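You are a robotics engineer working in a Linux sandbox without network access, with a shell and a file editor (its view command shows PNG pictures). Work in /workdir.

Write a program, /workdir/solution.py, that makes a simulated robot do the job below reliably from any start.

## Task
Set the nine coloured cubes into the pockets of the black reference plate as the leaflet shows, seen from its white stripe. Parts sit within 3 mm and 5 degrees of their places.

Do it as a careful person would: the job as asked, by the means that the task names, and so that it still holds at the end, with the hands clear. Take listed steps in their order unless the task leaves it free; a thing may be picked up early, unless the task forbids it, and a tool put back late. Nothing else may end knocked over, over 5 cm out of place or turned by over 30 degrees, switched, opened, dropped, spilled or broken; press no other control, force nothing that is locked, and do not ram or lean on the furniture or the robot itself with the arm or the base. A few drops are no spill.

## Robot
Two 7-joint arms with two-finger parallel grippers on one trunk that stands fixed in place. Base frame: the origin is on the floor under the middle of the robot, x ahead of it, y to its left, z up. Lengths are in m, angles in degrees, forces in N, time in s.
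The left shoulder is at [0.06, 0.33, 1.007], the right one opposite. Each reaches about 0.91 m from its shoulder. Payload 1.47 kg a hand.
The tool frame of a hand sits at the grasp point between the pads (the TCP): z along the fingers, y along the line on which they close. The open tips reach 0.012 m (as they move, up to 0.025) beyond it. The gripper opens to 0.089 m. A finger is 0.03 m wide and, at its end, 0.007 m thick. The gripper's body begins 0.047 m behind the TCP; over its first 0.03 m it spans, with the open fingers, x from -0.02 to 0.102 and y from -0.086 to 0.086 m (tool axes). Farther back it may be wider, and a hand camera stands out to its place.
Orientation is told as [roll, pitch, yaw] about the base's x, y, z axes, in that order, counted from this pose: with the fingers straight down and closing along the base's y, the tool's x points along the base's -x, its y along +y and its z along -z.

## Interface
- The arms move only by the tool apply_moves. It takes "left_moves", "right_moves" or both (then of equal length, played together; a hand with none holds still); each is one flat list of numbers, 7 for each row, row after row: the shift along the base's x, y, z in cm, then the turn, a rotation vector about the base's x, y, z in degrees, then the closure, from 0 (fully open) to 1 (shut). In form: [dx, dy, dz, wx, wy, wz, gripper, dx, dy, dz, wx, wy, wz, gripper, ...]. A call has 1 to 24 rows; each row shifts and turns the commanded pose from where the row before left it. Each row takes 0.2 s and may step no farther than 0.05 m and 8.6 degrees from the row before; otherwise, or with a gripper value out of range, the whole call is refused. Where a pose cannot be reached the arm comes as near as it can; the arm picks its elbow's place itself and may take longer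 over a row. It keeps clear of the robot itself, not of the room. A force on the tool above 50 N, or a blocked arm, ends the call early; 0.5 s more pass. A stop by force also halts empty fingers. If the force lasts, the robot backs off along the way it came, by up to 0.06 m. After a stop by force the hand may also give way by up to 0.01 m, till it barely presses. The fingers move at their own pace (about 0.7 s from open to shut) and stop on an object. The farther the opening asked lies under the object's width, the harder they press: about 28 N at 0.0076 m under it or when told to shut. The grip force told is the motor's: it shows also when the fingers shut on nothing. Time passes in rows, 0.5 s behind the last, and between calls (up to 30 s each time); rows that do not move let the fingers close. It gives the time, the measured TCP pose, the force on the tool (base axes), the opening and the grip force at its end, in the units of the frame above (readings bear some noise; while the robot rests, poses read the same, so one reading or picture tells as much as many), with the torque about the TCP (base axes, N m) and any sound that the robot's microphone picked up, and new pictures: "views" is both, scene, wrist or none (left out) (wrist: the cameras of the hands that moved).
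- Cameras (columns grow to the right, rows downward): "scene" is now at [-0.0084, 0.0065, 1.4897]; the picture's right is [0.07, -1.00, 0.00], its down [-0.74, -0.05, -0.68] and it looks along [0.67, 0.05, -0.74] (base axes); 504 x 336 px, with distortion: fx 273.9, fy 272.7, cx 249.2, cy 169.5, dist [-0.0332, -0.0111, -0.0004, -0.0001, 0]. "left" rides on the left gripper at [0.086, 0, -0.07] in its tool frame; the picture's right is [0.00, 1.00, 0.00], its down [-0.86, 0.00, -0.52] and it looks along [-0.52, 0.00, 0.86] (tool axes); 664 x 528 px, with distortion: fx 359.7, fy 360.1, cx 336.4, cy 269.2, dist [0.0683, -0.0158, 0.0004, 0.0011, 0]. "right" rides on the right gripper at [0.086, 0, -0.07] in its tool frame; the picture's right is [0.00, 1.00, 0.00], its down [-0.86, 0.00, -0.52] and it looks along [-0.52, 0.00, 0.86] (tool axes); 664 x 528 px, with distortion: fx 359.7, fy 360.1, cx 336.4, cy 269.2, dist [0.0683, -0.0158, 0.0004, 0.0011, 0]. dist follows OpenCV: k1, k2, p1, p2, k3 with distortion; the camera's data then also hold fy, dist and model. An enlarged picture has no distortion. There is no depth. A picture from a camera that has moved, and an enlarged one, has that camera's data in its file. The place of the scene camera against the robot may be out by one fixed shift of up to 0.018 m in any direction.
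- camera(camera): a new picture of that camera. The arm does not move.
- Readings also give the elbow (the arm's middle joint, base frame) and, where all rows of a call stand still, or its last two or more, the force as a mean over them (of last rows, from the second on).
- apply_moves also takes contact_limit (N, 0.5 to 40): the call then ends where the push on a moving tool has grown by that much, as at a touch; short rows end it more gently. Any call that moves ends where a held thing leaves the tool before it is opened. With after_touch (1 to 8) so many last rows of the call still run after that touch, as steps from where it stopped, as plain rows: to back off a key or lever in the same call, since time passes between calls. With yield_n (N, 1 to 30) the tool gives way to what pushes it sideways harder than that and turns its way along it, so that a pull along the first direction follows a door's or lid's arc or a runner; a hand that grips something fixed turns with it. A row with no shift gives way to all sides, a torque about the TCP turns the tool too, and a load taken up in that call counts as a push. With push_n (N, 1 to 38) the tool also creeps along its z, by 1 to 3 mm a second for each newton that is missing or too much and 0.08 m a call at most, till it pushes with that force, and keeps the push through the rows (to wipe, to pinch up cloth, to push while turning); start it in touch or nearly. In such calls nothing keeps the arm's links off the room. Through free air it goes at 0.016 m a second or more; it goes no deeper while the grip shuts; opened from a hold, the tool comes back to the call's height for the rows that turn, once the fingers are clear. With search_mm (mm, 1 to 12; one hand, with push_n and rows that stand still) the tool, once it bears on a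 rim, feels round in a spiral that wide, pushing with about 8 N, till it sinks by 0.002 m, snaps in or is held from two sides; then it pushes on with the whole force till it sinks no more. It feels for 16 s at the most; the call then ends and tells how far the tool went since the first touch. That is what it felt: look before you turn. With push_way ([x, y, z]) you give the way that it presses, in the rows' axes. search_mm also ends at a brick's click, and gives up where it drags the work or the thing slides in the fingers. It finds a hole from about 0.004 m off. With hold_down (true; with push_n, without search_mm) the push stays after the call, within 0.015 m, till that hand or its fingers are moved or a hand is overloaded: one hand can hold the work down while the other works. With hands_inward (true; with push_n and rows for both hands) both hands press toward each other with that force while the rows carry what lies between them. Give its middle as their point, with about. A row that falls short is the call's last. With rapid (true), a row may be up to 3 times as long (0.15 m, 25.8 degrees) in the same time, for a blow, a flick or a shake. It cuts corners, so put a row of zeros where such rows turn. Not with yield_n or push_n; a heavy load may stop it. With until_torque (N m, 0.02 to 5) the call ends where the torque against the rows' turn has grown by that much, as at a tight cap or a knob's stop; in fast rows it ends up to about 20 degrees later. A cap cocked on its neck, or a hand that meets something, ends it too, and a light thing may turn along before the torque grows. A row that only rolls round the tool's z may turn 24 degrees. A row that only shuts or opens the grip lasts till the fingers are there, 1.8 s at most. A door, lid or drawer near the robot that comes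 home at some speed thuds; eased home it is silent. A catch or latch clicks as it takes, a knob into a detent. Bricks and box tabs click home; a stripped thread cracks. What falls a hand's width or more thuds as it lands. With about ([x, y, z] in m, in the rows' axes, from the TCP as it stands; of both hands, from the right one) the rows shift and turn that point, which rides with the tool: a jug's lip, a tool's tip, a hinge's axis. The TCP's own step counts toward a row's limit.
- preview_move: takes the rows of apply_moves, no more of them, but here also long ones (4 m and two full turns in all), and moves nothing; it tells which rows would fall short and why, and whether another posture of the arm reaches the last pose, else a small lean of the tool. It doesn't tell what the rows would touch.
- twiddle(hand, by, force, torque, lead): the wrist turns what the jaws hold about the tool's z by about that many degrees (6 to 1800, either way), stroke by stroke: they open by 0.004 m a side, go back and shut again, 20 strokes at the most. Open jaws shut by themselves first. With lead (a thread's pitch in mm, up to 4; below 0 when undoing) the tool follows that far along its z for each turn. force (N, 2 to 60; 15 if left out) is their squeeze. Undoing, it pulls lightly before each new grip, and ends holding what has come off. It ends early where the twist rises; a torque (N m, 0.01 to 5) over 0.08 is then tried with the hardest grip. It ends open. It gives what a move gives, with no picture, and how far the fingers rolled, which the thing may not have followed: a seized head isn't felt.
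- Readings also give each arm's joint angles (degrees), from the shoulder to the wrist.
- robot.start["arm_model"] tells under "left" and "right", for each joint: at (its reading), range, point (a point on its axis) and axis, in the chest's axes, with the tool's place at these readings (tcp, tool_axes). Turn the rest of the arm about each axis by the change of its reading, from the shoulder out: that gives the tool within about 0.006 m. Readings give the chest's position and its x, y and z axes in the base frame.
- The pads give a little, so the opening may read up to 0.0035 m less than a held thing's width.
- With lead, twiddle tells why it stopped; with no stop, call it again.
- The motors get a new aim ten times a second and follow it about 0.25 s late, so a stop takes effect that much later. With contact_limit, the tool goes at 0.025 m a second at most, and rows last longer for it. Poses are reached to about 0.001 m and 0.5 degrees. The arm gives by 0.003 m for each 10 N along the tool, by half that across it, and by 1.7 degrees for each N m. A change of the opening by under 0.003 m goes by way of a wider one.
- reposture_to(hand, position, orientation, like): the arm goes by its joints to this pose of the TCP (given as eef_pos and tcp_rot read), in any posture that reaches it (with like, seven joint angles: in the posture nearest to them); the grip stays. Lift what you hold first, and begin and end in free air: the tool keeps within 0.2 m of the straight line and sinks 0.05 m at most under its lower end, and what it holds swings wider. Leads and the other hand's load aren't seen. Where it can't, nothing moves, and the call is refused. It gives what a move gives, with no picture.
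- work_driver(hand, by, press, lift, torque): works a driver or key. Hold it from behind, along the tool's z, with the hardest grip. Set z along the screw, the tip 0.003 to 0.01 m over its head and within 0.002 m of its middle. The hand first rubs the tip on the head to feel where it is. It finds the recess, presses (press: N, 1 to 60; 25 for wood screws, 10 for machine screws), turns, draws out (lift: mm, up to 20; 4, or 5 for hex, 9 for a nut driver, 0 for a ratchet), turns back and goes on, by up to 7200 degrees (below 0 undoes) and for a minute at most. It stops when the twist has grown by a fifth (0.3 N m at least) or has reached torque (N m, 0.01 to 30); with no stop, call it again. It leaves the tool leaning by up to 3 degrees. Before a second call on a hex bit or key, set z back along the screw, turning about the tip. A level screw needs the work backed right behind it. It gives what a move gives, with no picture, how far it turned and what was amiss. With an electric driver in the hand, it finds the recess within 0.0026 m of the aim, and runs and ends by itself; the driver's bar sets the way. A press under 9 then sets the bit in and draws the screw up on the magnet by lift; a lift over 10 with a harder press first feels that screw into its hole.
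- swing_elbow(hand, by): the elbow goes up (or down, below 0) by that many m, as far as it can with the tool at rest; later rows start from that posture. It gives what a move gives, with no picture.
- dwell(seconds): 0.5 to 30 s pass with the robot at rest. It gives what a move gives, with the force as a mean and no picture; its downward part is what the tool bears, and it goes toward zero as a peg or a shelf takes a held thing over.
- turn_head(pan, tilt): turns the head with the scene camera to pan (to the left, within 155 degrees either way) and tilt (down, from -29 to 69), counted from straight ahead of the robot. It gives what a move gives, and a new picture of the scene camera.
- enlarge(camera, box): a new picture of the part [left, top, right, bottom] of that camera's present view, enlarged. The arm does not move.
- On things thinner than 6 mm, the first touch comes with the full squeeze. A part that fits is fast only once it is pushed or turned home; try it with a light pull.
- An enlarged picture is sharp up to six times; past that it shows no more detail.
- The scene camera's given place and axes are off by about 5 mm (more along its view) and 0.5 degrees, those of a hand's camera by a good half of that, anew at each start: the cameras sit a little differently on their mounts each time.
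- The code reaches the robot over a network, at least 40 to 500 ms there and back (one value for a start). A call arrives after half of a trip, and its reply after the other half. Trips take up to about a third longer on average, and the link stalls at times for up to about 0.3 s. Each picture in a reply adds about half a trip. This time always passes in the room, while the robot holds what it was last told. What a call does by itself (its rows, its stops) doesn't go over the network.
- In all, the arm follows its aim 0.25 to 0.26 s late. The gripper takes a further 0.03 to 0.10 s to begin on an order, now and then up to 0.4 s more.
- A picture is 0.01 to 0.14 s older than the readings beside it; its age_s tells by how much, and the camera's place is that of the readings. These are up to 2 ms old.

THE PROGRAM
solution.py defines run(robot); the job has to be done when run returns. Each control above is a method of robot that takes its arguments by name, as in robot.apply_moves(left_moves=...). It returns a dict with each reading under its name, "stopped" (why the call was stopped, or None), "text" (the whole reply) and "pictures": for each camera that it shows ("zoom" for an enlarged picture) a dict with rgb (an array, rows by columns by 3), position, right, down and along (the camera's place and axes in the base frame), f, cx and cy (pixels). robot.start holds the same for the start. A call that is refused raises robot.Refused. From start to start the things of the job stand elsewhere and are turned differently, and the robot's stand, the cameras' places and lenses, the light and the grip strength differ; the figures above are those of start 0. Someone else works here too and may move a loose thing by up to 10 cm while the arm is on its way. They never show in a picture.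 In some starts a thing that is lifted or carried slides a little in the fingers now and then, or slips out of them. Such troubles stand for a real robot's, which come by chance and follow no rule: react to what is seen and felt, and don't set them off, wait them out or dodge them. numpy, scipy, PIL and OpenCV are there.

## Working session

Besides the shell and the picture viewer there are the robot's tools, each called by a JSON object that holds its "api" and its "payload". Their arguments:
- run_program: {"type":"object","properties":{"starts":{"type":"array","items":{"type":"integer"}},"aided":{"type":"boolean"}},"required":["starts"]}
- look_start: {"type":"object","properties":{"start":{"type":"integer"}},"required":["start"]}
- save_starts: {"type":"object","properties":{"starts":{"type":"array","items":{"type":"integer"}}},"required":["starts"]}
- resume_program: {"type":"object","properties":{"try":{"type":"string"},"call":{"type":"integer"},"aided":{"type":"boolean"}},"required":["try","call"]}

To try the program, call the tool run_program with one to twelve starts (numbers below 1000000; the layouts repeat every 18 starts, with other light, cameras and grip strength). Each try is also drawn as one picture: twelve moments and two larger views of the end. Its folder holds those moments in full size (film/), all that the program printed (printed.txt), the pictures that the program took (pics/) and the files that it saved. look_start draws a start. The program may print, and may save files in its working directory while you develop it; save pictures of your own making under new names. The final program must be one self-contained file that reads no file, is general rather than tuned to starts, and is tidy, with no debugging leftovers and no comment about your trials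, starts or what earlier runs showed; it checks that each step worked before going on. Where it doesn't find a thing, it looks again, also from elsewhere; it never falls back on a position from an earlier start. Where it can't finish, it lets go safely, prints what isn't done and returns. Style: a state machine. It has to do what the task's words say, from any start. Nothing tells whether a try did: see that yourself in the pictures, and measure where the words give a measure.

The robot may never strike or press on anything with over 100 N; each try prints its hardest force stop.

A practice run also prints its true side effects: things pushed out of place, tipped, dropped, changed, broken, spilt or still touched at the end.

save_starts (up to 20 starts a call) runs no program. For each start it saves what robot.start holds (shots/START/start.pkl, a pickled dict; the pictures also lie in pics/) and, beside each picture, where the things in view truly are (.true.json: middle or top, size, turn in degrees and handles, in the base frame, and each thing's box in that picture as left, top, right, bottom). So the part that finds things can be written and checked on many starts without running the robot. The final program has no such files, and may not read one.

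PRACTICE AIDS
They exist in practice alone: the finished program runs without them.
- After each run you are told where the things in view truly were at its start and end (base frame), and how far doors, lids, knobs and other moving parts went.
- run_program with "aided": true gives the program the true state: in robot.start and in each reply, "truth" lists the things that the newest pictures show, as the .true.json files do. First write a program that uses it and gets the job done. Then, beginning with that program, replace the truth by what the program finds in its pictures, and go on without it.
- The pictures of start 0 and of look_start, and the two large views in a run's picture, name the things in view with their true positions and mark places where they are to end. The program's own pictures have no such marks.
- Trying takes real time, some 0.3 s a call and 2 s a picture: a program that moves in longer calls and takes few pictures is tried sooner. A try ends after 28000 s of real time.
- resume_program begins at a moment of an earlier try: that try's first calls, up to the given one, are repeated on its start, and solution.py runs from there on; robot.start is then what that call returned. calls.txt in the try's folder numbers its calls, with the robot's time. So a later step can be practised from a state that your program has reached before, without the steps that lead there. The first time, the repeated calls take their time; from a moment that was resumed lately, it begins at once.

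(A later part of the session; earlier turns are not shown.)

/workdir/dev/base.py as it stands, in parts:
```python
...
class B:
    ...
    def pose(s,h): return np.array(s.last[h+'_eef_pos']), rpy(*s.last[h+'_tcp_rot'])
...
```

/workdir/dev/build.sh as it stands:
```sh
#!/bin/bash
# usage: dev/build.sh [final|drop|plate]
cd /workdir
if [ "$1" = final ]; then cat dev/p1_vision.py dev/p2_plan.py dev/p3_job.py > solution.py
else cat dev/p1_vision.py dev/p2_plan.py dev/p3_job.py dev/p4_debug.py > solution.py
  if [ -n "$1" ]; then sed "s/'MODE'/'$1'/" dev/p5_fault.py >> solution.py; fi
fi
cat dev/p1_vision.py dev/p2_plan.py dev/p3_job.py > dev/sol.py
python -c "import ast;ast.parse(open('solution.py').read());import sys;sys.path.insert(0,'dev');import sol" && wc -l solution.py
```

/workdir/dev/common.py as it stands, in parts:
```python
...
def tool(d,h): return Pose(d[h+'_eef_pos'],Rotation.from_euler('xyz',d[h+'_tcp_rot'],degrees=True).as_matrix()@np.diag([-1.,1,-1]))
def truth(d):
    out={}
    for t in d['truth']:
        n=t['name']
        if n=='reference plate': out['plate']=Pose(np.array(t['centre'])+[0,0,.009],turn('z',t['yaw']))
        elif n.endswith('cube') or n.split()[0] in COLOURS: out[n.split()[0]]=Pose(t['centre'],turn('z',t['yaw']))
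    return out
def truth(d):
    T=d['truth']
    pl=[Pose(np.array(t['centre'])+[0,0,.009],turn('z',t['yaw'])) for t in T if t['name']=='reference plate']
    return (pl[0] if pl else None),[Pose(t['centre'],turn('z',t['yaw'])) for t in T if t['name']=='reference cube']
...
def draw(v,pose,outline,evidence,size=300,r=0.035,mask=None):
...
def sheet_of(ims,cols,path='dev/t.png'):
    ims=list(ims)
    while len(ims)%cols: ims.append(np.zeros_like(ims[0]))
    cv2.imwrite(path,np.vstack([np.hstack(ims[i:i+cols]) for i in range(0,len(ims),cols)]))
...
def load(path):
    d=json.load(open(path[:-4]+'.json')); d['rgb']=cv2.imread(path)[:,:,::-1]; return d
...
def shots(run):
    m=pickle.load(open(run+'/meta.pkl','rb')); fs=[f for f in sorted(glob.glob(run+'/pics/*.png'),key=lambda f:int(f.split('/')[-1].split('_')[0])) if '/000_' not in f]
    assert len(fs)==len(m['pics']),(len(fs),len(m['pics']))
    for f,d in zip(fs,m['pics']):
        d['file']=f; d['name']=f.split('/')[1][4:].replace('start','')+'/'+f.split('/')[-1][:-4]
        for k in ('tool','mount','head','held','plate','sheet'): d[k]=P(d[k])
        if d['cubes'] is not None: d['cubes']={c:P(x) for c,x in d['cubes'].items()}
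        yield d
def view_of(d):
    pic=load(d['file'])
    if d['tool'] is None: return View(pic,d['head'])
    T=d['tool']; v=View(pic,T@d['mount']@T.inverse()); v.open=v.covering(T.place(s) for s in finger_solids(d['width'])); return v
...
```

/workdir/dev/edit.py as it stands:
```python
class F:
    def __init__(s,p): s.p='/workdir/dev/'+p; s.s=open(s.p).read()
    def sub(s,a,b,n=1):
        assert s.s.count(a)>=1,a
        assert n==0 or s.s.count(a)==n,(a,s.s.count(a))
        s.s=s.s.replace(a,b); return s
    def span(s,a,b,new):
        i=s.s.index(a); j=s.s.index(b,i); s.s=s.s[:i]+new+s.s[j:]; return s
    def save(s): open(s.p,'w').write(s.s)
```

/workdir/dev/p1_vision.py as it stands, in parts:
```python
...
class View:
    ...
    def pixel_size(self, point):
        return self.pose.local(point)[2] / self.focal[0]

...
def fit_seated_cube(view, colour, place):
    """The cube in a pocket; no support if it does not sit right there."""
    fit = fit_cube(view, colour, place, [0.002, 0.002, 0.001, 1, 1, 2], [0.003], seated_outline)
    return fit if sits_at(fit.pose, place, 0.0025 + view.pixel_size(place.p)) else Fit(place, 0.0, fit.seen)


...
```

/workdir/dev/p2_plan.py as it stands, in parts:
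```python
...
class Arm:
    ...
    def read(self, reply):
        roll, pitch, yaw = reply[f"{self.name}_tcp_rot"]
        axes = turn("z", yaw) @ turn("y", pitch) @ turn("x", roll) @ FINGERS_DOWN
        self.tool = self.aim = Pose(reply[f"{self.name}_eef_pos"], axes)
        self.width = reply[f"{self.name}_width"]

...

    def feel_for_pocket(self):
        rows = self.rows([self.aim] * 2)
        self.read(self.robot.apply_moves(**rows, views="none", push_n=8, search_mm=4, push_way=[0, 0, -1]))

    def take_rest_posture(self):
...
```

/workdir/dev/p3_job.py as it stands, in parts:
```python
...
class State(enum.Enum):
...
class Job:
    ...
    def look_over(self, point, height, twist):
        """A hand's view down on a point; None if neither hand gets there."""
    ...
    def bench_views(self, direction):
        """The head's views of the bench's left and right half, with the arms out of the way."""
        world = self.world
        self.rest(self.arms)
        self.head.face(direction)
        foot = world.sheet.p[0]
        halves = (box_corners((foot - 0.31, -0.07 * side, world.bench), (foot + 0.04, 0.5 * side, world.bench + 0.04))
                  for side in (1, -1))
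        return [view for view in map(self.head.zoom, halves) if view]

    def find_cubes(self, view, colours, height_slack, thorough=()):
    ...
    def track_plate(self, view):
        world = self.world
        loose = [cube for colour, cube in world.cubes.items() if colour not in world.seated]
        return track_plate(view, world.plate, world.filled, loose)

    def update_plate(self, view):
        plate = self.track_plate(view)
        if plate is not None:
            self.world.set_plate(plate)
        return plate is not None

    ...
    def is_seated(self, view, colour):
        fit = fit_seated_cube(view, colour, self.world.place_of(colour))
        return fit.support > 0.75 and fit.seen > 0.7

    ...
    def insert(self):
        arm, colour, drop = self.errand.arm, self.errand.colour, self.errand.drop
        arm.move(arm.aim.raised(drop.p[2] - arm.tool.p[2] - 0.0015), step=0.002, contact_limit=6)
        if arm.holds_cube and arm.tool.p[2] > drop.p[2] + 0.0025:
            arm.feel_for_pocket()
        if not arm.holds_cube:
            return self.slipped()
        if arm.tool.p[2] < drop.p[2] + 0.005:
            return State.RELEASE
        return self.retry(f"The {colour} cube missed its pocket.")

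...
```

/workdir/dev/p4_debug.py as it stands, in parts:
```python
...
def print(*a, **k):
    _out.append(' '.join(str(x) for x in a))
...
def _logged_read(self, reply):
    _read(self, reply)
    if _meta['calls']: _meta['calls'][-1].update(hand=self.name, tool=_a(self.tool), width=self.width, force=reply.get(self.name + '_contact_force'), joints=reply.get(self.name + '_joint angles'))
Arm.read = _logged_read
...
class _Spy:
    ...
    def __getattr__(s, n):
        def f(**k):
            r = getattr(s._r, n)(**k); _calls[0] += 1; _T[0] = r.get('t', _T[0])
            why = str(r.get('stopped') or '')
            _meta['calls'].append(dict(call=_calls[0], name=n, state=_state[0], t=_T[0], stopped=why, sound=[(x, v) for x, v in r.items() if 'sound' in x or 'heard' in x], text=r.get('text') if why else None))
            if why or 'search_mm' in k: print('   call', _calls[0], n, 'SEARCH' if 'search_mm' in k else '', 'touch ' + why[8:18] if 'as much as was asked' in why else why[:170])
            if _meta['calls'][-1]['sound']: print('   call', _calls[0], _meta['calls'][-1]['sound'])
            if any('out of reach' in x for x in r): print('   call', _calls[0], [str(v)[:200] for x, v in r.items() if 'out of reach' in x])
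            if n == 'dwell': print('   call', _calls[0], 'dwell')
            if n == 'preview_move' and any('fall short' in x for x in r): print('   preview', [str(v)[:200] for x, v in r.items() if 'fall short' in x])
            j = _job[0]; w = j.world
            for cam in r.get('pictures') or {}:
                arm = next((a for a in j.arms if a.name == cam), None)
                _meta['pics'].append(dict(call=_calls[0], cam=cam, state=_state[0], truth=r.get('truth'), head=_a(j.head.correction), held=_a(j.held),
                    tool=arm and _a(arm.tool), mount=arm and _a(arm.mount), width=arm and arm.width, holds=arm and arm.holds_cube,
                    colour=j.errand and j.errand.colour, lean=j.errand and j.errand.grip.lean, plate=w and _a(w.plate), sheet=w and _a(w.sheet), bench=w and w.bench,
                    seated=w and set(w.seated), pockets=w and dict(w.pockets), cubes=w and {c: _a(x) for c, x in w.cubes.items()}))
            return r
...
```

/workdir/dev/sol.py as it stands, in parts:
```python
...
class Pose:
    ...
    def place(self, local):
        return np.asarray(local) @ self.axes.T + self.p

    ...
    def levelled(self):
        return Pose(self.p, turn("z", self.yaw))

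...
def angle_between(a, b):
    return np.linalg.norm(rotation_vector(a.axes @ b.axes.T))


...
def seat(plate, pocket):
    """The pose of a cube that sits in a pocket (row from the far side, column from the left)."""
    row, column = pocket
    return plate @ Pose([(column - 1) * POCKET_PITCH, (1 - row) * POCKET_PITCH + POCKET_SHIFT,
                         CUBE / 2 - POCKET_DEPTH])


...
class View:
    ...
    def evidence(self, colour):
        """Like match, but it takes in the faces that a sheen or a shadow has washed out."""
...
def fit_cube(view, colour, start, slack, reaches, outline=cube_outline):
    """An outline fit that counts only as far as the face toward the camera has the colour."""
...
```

```bash
cd /workdir && python - <<'E'
import sys; sys.path.insert(0,'dev')
from common import *
ims=[]
for d in shots('runs/014_start62'):
    if d['call'] in (390,395,401,415,416) and d['tool'] is not None:
        v=view_of(d); pl,cs=truth(d); pk=seat(pl,d['pockets']['pink']); t=min(d['truth'],key=lambda t:np.linalg.norm(np.array(t['centre'])-pk.p))
        print(d['call'],d['state'],t['centre'],t['tilt'],pk.p*1000,pl.yaw)
        ims.append(draw(v,pk,seated_outline,v.evidence('pink'),size=300,r=0.06))
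for d in shots('runs/014_start54'):
    if 375<d['call']<=411 and d['tool'] is not None:
        v=view_of(d); place=seat(d['plate'],d['pockets']['brown']); f=fit_cube(v,'brown',place,[0.002,0.002,0.001,1,1,2],[0.003],seated_outline)
        print(d['call'],d['state'],'%.2f %.2f'%(f.support,f.seen),(f.pose.p-place.p)*1000)
        ims.append(draw(v,f.pose,seated_outline,v.evidence('brown'),size=300,r=0.04))
sheet_of(ims[:12],6)
m=pickle.load(open('runs/014_start62/meta.pkl','rb'))
print([c['text'] for c in m['calls'] if c['call']==396][0][:900])
m=pickle.load(open('runs/014_start55/meta.pkl','rb'))
for mv in m['moves']:
    if 160<mv['call']<174: print(mv['call'],mv['state'],mv['ok'],mv['rows'],(mv['tool'][0]-mv['aim'][0])*1000,angle_between(Pose(*mv['tool']),Pose(*mv['aim'])))
E
```

```text
390 carry [0.645, 0.088, 0.919] 0 [646.   86.5 873. ] 18.0
395 align [0.647, 0.087, 0.888] 0 [646.   86.5 873. ] 18.0
401 release [0.646, 0.076, 0.877] 21 [645.9  78.4 873. ] 20.0
415 approach [0.646, 0.076, 0.877] 21 [645.9  78.4 873. ] 20.0
378 inspect 0.50 1.00 [-1.6  1.2  0.1]
380 inspect 0.00 1.00 [0. 0. 0.]
382 inspect 0.17 1.00 [-1.3  2.5  0.6]
391 approach 0.74 1.00 [-1.4 -1.   1.8]
398 inspect 0.47 1.00 [-1.4  1.1 -0. ]
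400 inspect 0.33 1.00 [ 2.5 -0.1  0.2]
402 inspect 0.47 1.00 [-3.3  2.4  1.1]
411 approach 0.28 1.00 [2.2 0.4 0.2]
t: 708.3
left_eef_pos: [0.2996, 0.5501, 1.0997]
left_tcp_rot: [0.0, 0.2, 50.2]
left_contact_force: [0.7, -0.4, 0.6]
left_wrist_torque: [-0.01, 0.01, -0.03]
left_width: 0.0367
left_gripper_force: 0.1
left_joint angles: [-37.5, -29.1, -3.7, 122.2, -1.8, 87.0, -170.4]
left_elbow: [-0.021, 0.2733, 1.2922]
right_eef_pos: [0.6398, 0.0856, 0.9143]
right_tcp_rot: [0.0, -14.2, 17.8]
right_contact_force: [0.0, 0.0, -1.5]
right_wrist_torque: [-0.03, -0.01, -0.01]
right_width: 0.0301
right_gripper_force: 27.9
right_joint angles: [14.3, 47.8, 37.5, 67.8, -36.8, 61.3, -144.0]
right_elbow: [0.2909, -0.2367, 1.1734]
right joints allow a turn about the tool's z of: [350.0, -30.0]
chest position: [-0.0002, -0.0001, 1.0068]
chest axes: [[1.0, 0.0, 0.0], [0.0, 1.0, 0.0], [0.0, 0.0, 1.0]]
head pan, tilt: [-0.1, 42.0]
stopped in row 7 (right hand): the force on the tool changed by as much as was asked; the co
161 release True 1 [1.5 0.1 1.5] 0.15743439439051227
162 release True 6 [ 2.7 -0.9  2.7] 0.23082441991394542
164 survey True 12 [ 2.1 -1.8  3.7] 0.2828426406755685
170 approach True 1 [-0.1  0.1  0.1] 0.1000000000000018
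172 approach False 15 [ 4.   4.6 -1.3] 0.3148452011017004
173 survey True 15 [1.5 1.1 0.7] 0.24487766449527487
```

View /workdir/dev/t.png

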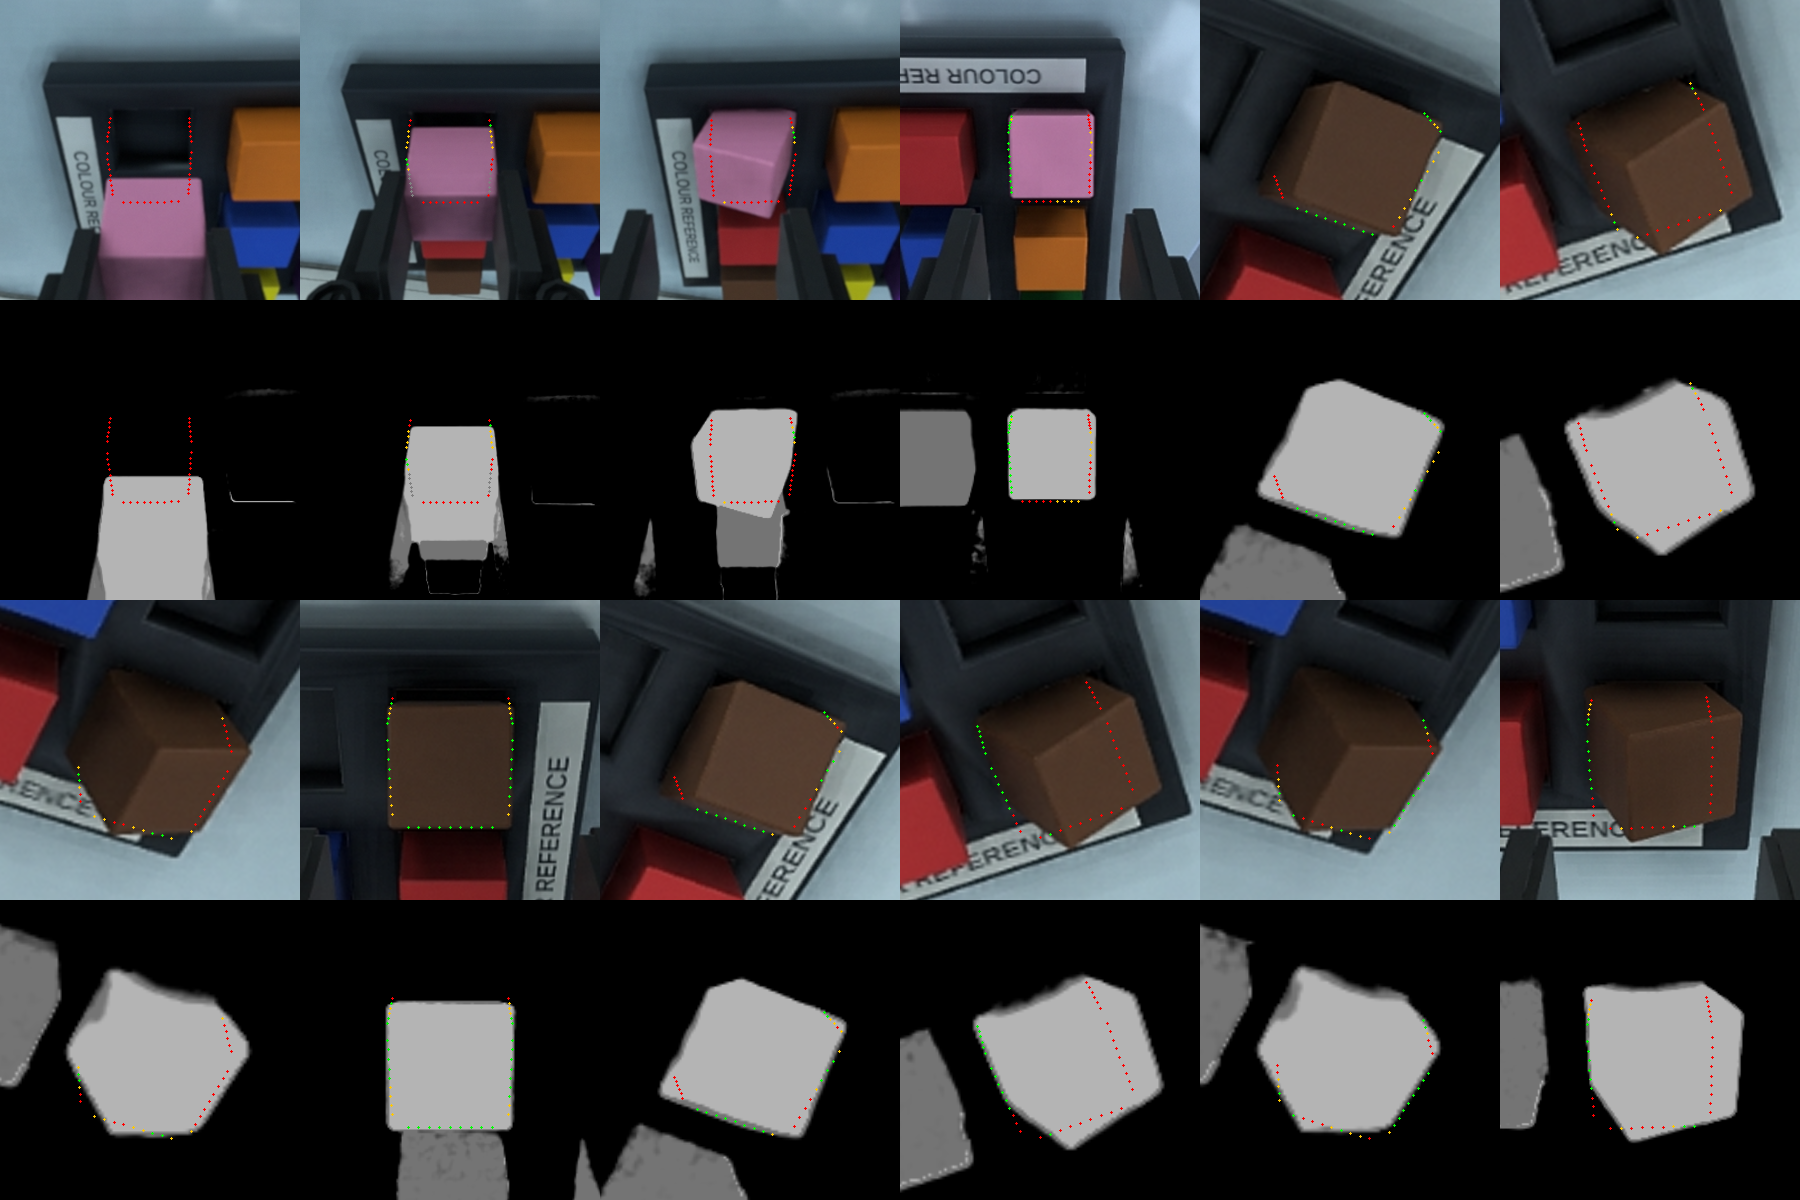

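```bash
cd /workdir && cat > dev/t27.py <<'E'
from common import *
np.set_printoptions(precision=2)
R=[];names=[]
for run in sys.argv[1:]:
    for d in shots(run):
        if d['tool'] is None or not d['truth'] or d['state'] not in ('release','inspect','approach'): continue
        pl,cs=truth(d)
        if pl is None: continue
        T=[t for t in d['truth'] if t['name']=='reference cube']
        cols=d['seated'] if d['state']=='inspect' else [d['colour']]
        v=None
        for c in cols:
            if not T: continue
            pk=seat(pl,d['pockets'][c]); t=min(T,key=lambda t:np.linalg.norm(np.array(t['centre'])-pk.p)); e=np.array(t['centre'])-pk.p
            if np.linalg.norm(e)>0.015: continue
            if v is None:
                v=view_of(d); plate=track_plate(v,d['plate'],{k:d['pockets'][k] for k in d['seated']},[x for k,x in d['cubes'].items() if k not in d['seated']])
            if plate is None: print('no plate',d['name']); break
            place=seat(plate.levelled(),d['pockets'][c]); f=fit_cube(v,c,place,[0.002,0.002,0.001,1,1,2],[0.003],seated_outline)
            dd=(f.pose.p-place.p)*1000
            R.append([abs(e[2])<0.0015,d['state']=='inspect',f.support,f.seen,np.linalg.norm(dd),abs(dd[2]),f.pose.tilt]); names.append((d['name'],c))
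R=np.array(R,float)
for nm,sel in (('release',(R[:,0]==1)&(R[:,1]==0)),('inspect',(R[:,0]==1)&(R[:,1]==1))):
    print(nm,sel.sum(),'support',np.percentile(R[sel,2],[0,1,3,10,50]),'seen',np.percentile(R[sel,3],[0,1,3]),'dev',np.percentile(R[sel,4],[50,97,99,100]),'dz',np.percentile(R[sel,5],[50,97,99,100]),'tilt',np.percentile(R[sel,6],[50,97,99,100]))
for r,n in zip(R,names):
    if (r[0]==0 and r[2]>0.45) or (r[0]==1 and (r[2]<0.85 or r[4]>2)): print(n,r)
E
python dev/t27.py runs/01[2345]*; python -c "
import pickle
m=pickle.load(open('/workdir/runs/014_start62/meta.pkl','rb'))
print([c['text'] for c in m['calls'] if c['call']==396][0][780:1300]); print([c for c in m['calls'] if c['call']==397])"
```

```text
release 265 support [0.9  0.97 1.   1.   1.  ] seen [1. 1. 1.] dev [0.9  1.49 1.61 2.07] dz [0.46 1.06 1.14 1.39] tilt [0.21 0.56 0.64 0.81]
inspect 307 support [0.83 0.87 0.87 0.9  1.  ] seen [1. 1. 1.] dev [0.94 1.73 1.97 2.04] dz [0.5  1.34 1.67 1.86] tilt [0.37 1.06 1.15 1.27]
('22/282_left', 'blue') [1.   1.   1.   1.   2.04 1.35 0.38]
('29/123_right', 'green') [1.   0.   1.   1.   2.07 1.39 0.12]
('31/280_left', 'brown') [1.   1.   0.83 1.   0.9  0.6  0.16]
('36/301_left', 'purple') [1.   1.   1.   1.   2.01 1.68 0.14]
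('41/300_left', 'green') [1.   1.   0.83 1.   0.44 0.3  0.37]
('54/331_left', 'brown') [0.   0.   0.85 1.   2.99 1.81 0.6 ]
('54/427_left', 'brown') [0.   1.   0.5  1.   2.43 0.06 0.15]
('54/441_left', 'brown') [0.   0.   0.79 1.   2.74 1.72 0.64]
('54/467_left', 'brown') [0.   0.   0.87 1.   3.11 1.78 0.33]
('62/464_left', 'pink') [0.   0.   0.87 1.   4.18 1.67 0.69]
ead pan, tilt: [-0.1, 42.0]
stopped in row 7 (right hand): the force on the tool changed by as much as was asked; the commanded pose now lies on the row's line, as far along as the tool got
[{'call': 397, 'name': 'apply_moves', 'state': 'insert', 't': 726.2, 'stopped': '', 'sound': [], 'text': None, 'hand': 'right', 'tool': (array([0.6384, 0.0742, 0.9057]), array([[-0.91145748, -0.33194441,  0.24301885],
       [-0.31562045,  0.94311719,  0.10446868],
       [-0.26387305,  0.01851704, -0.96437966]])), 'width': 0.0301, 'force': [2.0, 11.3, 7.2], 'joints': [10.7, 45.5, 38.1, 74.5, -36.4, 55.9, -145.1]}]
```

```bash
cd /workdir && python - <<'E'
import sys; sys.path.insert(0,'/workdir/dev')
from edit import F
F('p1_vision.py').sub("0.0025 + view.pixel_size(place.p)","0.002 + view.pixel_size(place.p)").save()
F('p3_job.py').sub("return fit.support > 0.75 and fit.seen > 0.7","return fit.support > 0.8 and fit.seen > 0.7").sub('''        world = self.world
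        doubtful = set(world.seated)
        for twist in (20, 65, 110):
            view = self.look_over(world.plate.p, 0.15, twist) if doubtful else None
            if view and self.update_plate(view):
                doubtful = {colour for colour in doubtful if not self.is_seated(view, colour)}
        world.seated -= doubtful
''','''        """From several sides, since a cube that tilts toward the camera can look upright."""
        world = self.world
        votes = dict.fromkeys(world.seated, 0)
        for twist in (20, 65, 110):
            view = self.look_over(world.plate.p, 0.15, twist) if min(votes.values(), default=2) < 2 else None
            if view and self.update_plate(view):
                for colour in votes:
                    votes[colour] += 1 if self.is_seated(view, colour) else -1
        doubtful = {colour for colour in votes if votes[colour] < 1}
        world.seated -= doubtful
''').save()
E
cat > dev/x_ins.py <<'E'
import numpy as np
np.set_printoptions(precision=2, suppress=True)
def run(robot):
    r = robot.start
    h = min(('left', 'right'), key=lambda h: r[h + '_eef_pos'][2]); p0 = np.array(r[h + '_eef_pos'])
    def show(n, r): print(n, 't%.1f' % r['t'], (np.array(r[h + '_eef_pos']) - p0) * 1000, r[h + '_tcp_rot'], 'F', r[h + '_contact_force'], 'T', r[h + '_wrist_torque'], str(r.get('stopped'))[:12]); return r
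    def mv(n, rows, **k): return show(n, robot.apply_moves(**{h + '_moves': [float(x) for row in rows for x in (*np.array(row) / 10, 0, 0, 0, 1)]}, views='none', **k))
    show('start', r)
    mv('down', [(0, 0, -2)] * 7 + [(0, 0, 0)], contact_limit=6)
    show('dwell', robot.dwell(seconds=0.6))
    mv('push5', [(0, 0, 0)] * 6, push_n=5, push_way=[0, 0, -1])
    mv('push8', [(0, 0, 0)] * 6, push_n=8, push_way=[0, 0, -1])
    mv('yield', [(0, 0, 0)] * 12, push_n=8, yield_n=1, push_way=[0, 0, -1])
    mv('yield', [(0, 0, 0)] * 12, push_n=12, yield_n=1, push_way=[0, 0, -1])
E
cp dev/x_ins.py solution.py
```

```text
(no output)
```

{"api": "resume_program", "payload": {"try": "013_start39", "call": 30}}

```text
start 39: the program ran to its end; ended at 59 s after 6 calls; force stops 0; side effects: ref purple is still touched; picture: runs/016_start39/film.png
truly, at the start (base frame, m): reference plate middle [0.575, 0.25, 0.859], turned -1.0 degrees; reference cube middle [0.581, -0.195, 0.865], turned 176.0 degrees; reference cube middle [0.468, -0.067, 0.865], turned 79.0 degrees; reference cube middle [0.53, 0.049, 0.869], turned -13.0 degrees; reference cube middle [0.481, -0.003, 0.865], turned 178.0 degrees; reference cube middle [0.563, -0.032, 0.869], turned 81.0 degrees; reference cube middle [0.475, 0.081, 0.865], turned 100.0 degrees; reference cube middle [0.644, -0.116, 0.869], turned 53.0 degrees; reference cube middle [0.583, 0.102, 0.865], turned -59.0 degrees; reference cube middle [0.584, -0.09, 0.869], turned -114.0 degrees; shallow tray middle [0.585, -0.035, 0.857], turned -90.0 degrees
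truly, at the end (base frame, m): reference plate middle [0.575, 0.25, 0.859], turned -1.0 degrees; reference cube middle [0.581, -0.195, 0.865], turned 176.0 degrees; reference cube middle [0.468, -0.067, 0.865], turned 79.0 degrees; reference cube middle [0.622, 0.302, 0.874], turned -1.0 degrees; reference cube middle [0.481, -0.003, 0.865], turned 178.0 degrees; reference cube middle [0.563, -0.032, 0.869], turned 81.0 degrees; reference cube middle [0.475, 0.081, 0.865], turned 100.0 degrees; reference cube middle [0.644, -0.116, 0.869], turned 53.0 degrees; reference cube middle [0.583, 0.102, 0.865], turned -59.0 degrees; reference cube middle [0.584, -0.09, 0.869], turned -114.0 degrees; data cable middle [0.778, 0.465, 0.969]; leaflet middle [0.795, 0.062, 0.983], turned -88.0 degrees; data plug middle [0.861, 0.414, 1.078], turned -105.0 degrees; shallow tray middle [0.585, -0.035, 0.857], turned -90.0 degrees
start t45.9 [0. 0. 0.] [0.0, -7.2, -1.1] F [0.0, -0.9, -0.3] T [0.01, 0.02, -0.01] None
down t47.8 [-0.1 -0.1 -5.6] [0.0, -7.1, -1.1] F [-0.3, 0.1, -0.6] T [0.0, 0.01, -0.02] stopped in r
dwell t49.1 [-0.1 -0.2 -5.4] [0.0, -7.1, -1.1] F [-0.3, 0.3, -0.2] T [0.03, 0.02, 0.0] None
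push5 t51.0 [ -0.2  -0.4 -12.8] [0.1, -7.1, -1.0] F [-2.0, 0.8, 4.2] T [0.04, 0.16, 0.02] None
push8 t52.9 [ -0.1  -0.4 -12.9] [0.1, -7.0, -1.0] F [-4.5, -0.1, 7.6] T [0.08, 0.23, -0.01] None
yield t56.0 [ -1.   -0.4 -12.6] [0.2, -7.9, -1.4] F [-2.7, -0.6, 9.1] T [0.09, 0.21, 0.04] None
yield t59.1 [ -1.5  -0.3 -12.6] [0.2, -8.4, -1.4] F [1.3, -0.2, 9.9] T [0.02, 0.08, 0.02] None
```

```bash
cd /workdir && python - <<'E'
import sys; sys.path.insert(0,'/workdir/dev')
from edit import F
F('p2_plan.py').sub('''    def feel_for_pocket(self):
        rows = self.rows([self.aim] * 2)
        self.read(self.robot.apply_moves(**rows, views="none", push_n=8, search_mm=4, push_way=[0, 0, -1]))
''','''    def press_down(self, force, **options):
        rows = self.rows([self.aim] * 8)
        self.read(self.robot.apply_moves(**rows, views="none", push_n=force, push_way=[0, 0, -1], **options))
''').save()
F('p3_job.py').sub('''        if arm.holds_cube and arm.tool.p[2] > drop.p[2] + 0.0025:
            arm.feel_for_pocket()
''','''        if arm.holds_cube and arm.tool.p[2] > drop.p[2] + 0.002:
            arm.press_down(7)
        if arm.holds_cube and arm.tool.p[2] > drop.p[2] + 0.006:
            arm.press_down(8, search_mm=3)
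''').sub("        if arm.tool.p[2] < drop.p[2] + 0.005:\n            return State.RELEASE","        if arm.tool.p[2] < drop.p[2] + 0.006:\n            return State.RELEASE").save()
F('p4_debug.py').sub("force=reply.get(self.name + '_contact_force'),","force=reply.get(self.name + '_contact_force'), torque=reply.get(self.name + '_wrist_torque'),").sub("if why or 'search_mm' in k: print('   call', _calls[0], n, 'SEARCH' if 'search_mm' in k else '',","if why or 'push_n' in k: print('   call', _calls[0], n, 'SEARCH' if 'search_mm' in k else 'PUSH' if 'push_n' in k else '',").save()
E
cat > dev/t25.py <<'E'
from common import *
N=0
for run in sys.argv[1:]:
    m=pickle.load(open(run+'/meta.pkl','rb')); C={c['call']:c for c in m['calls']}
    for mv in m['moves']:
        if mv['state']!='insert': continue
        N+=1; s,t=Pose(*mv['start']),Pose(*mv['tool']); k=mv['call']+1; o=''
        while C[k]['state']=='insert':
            o+=' | %s F%s T%s %ds'%((Pose(*C[k]['tool']).p-s.p)*1000,C[k]['force'],C[k]['torque'],C[k]['t']-C[k-1]['t']); k+=1
        if o: print(run[5:],mv['call'],(t.p-s.p)*1000,o)
print(N)
E
dev/build.sh
```

```text
1759 solution.py
```

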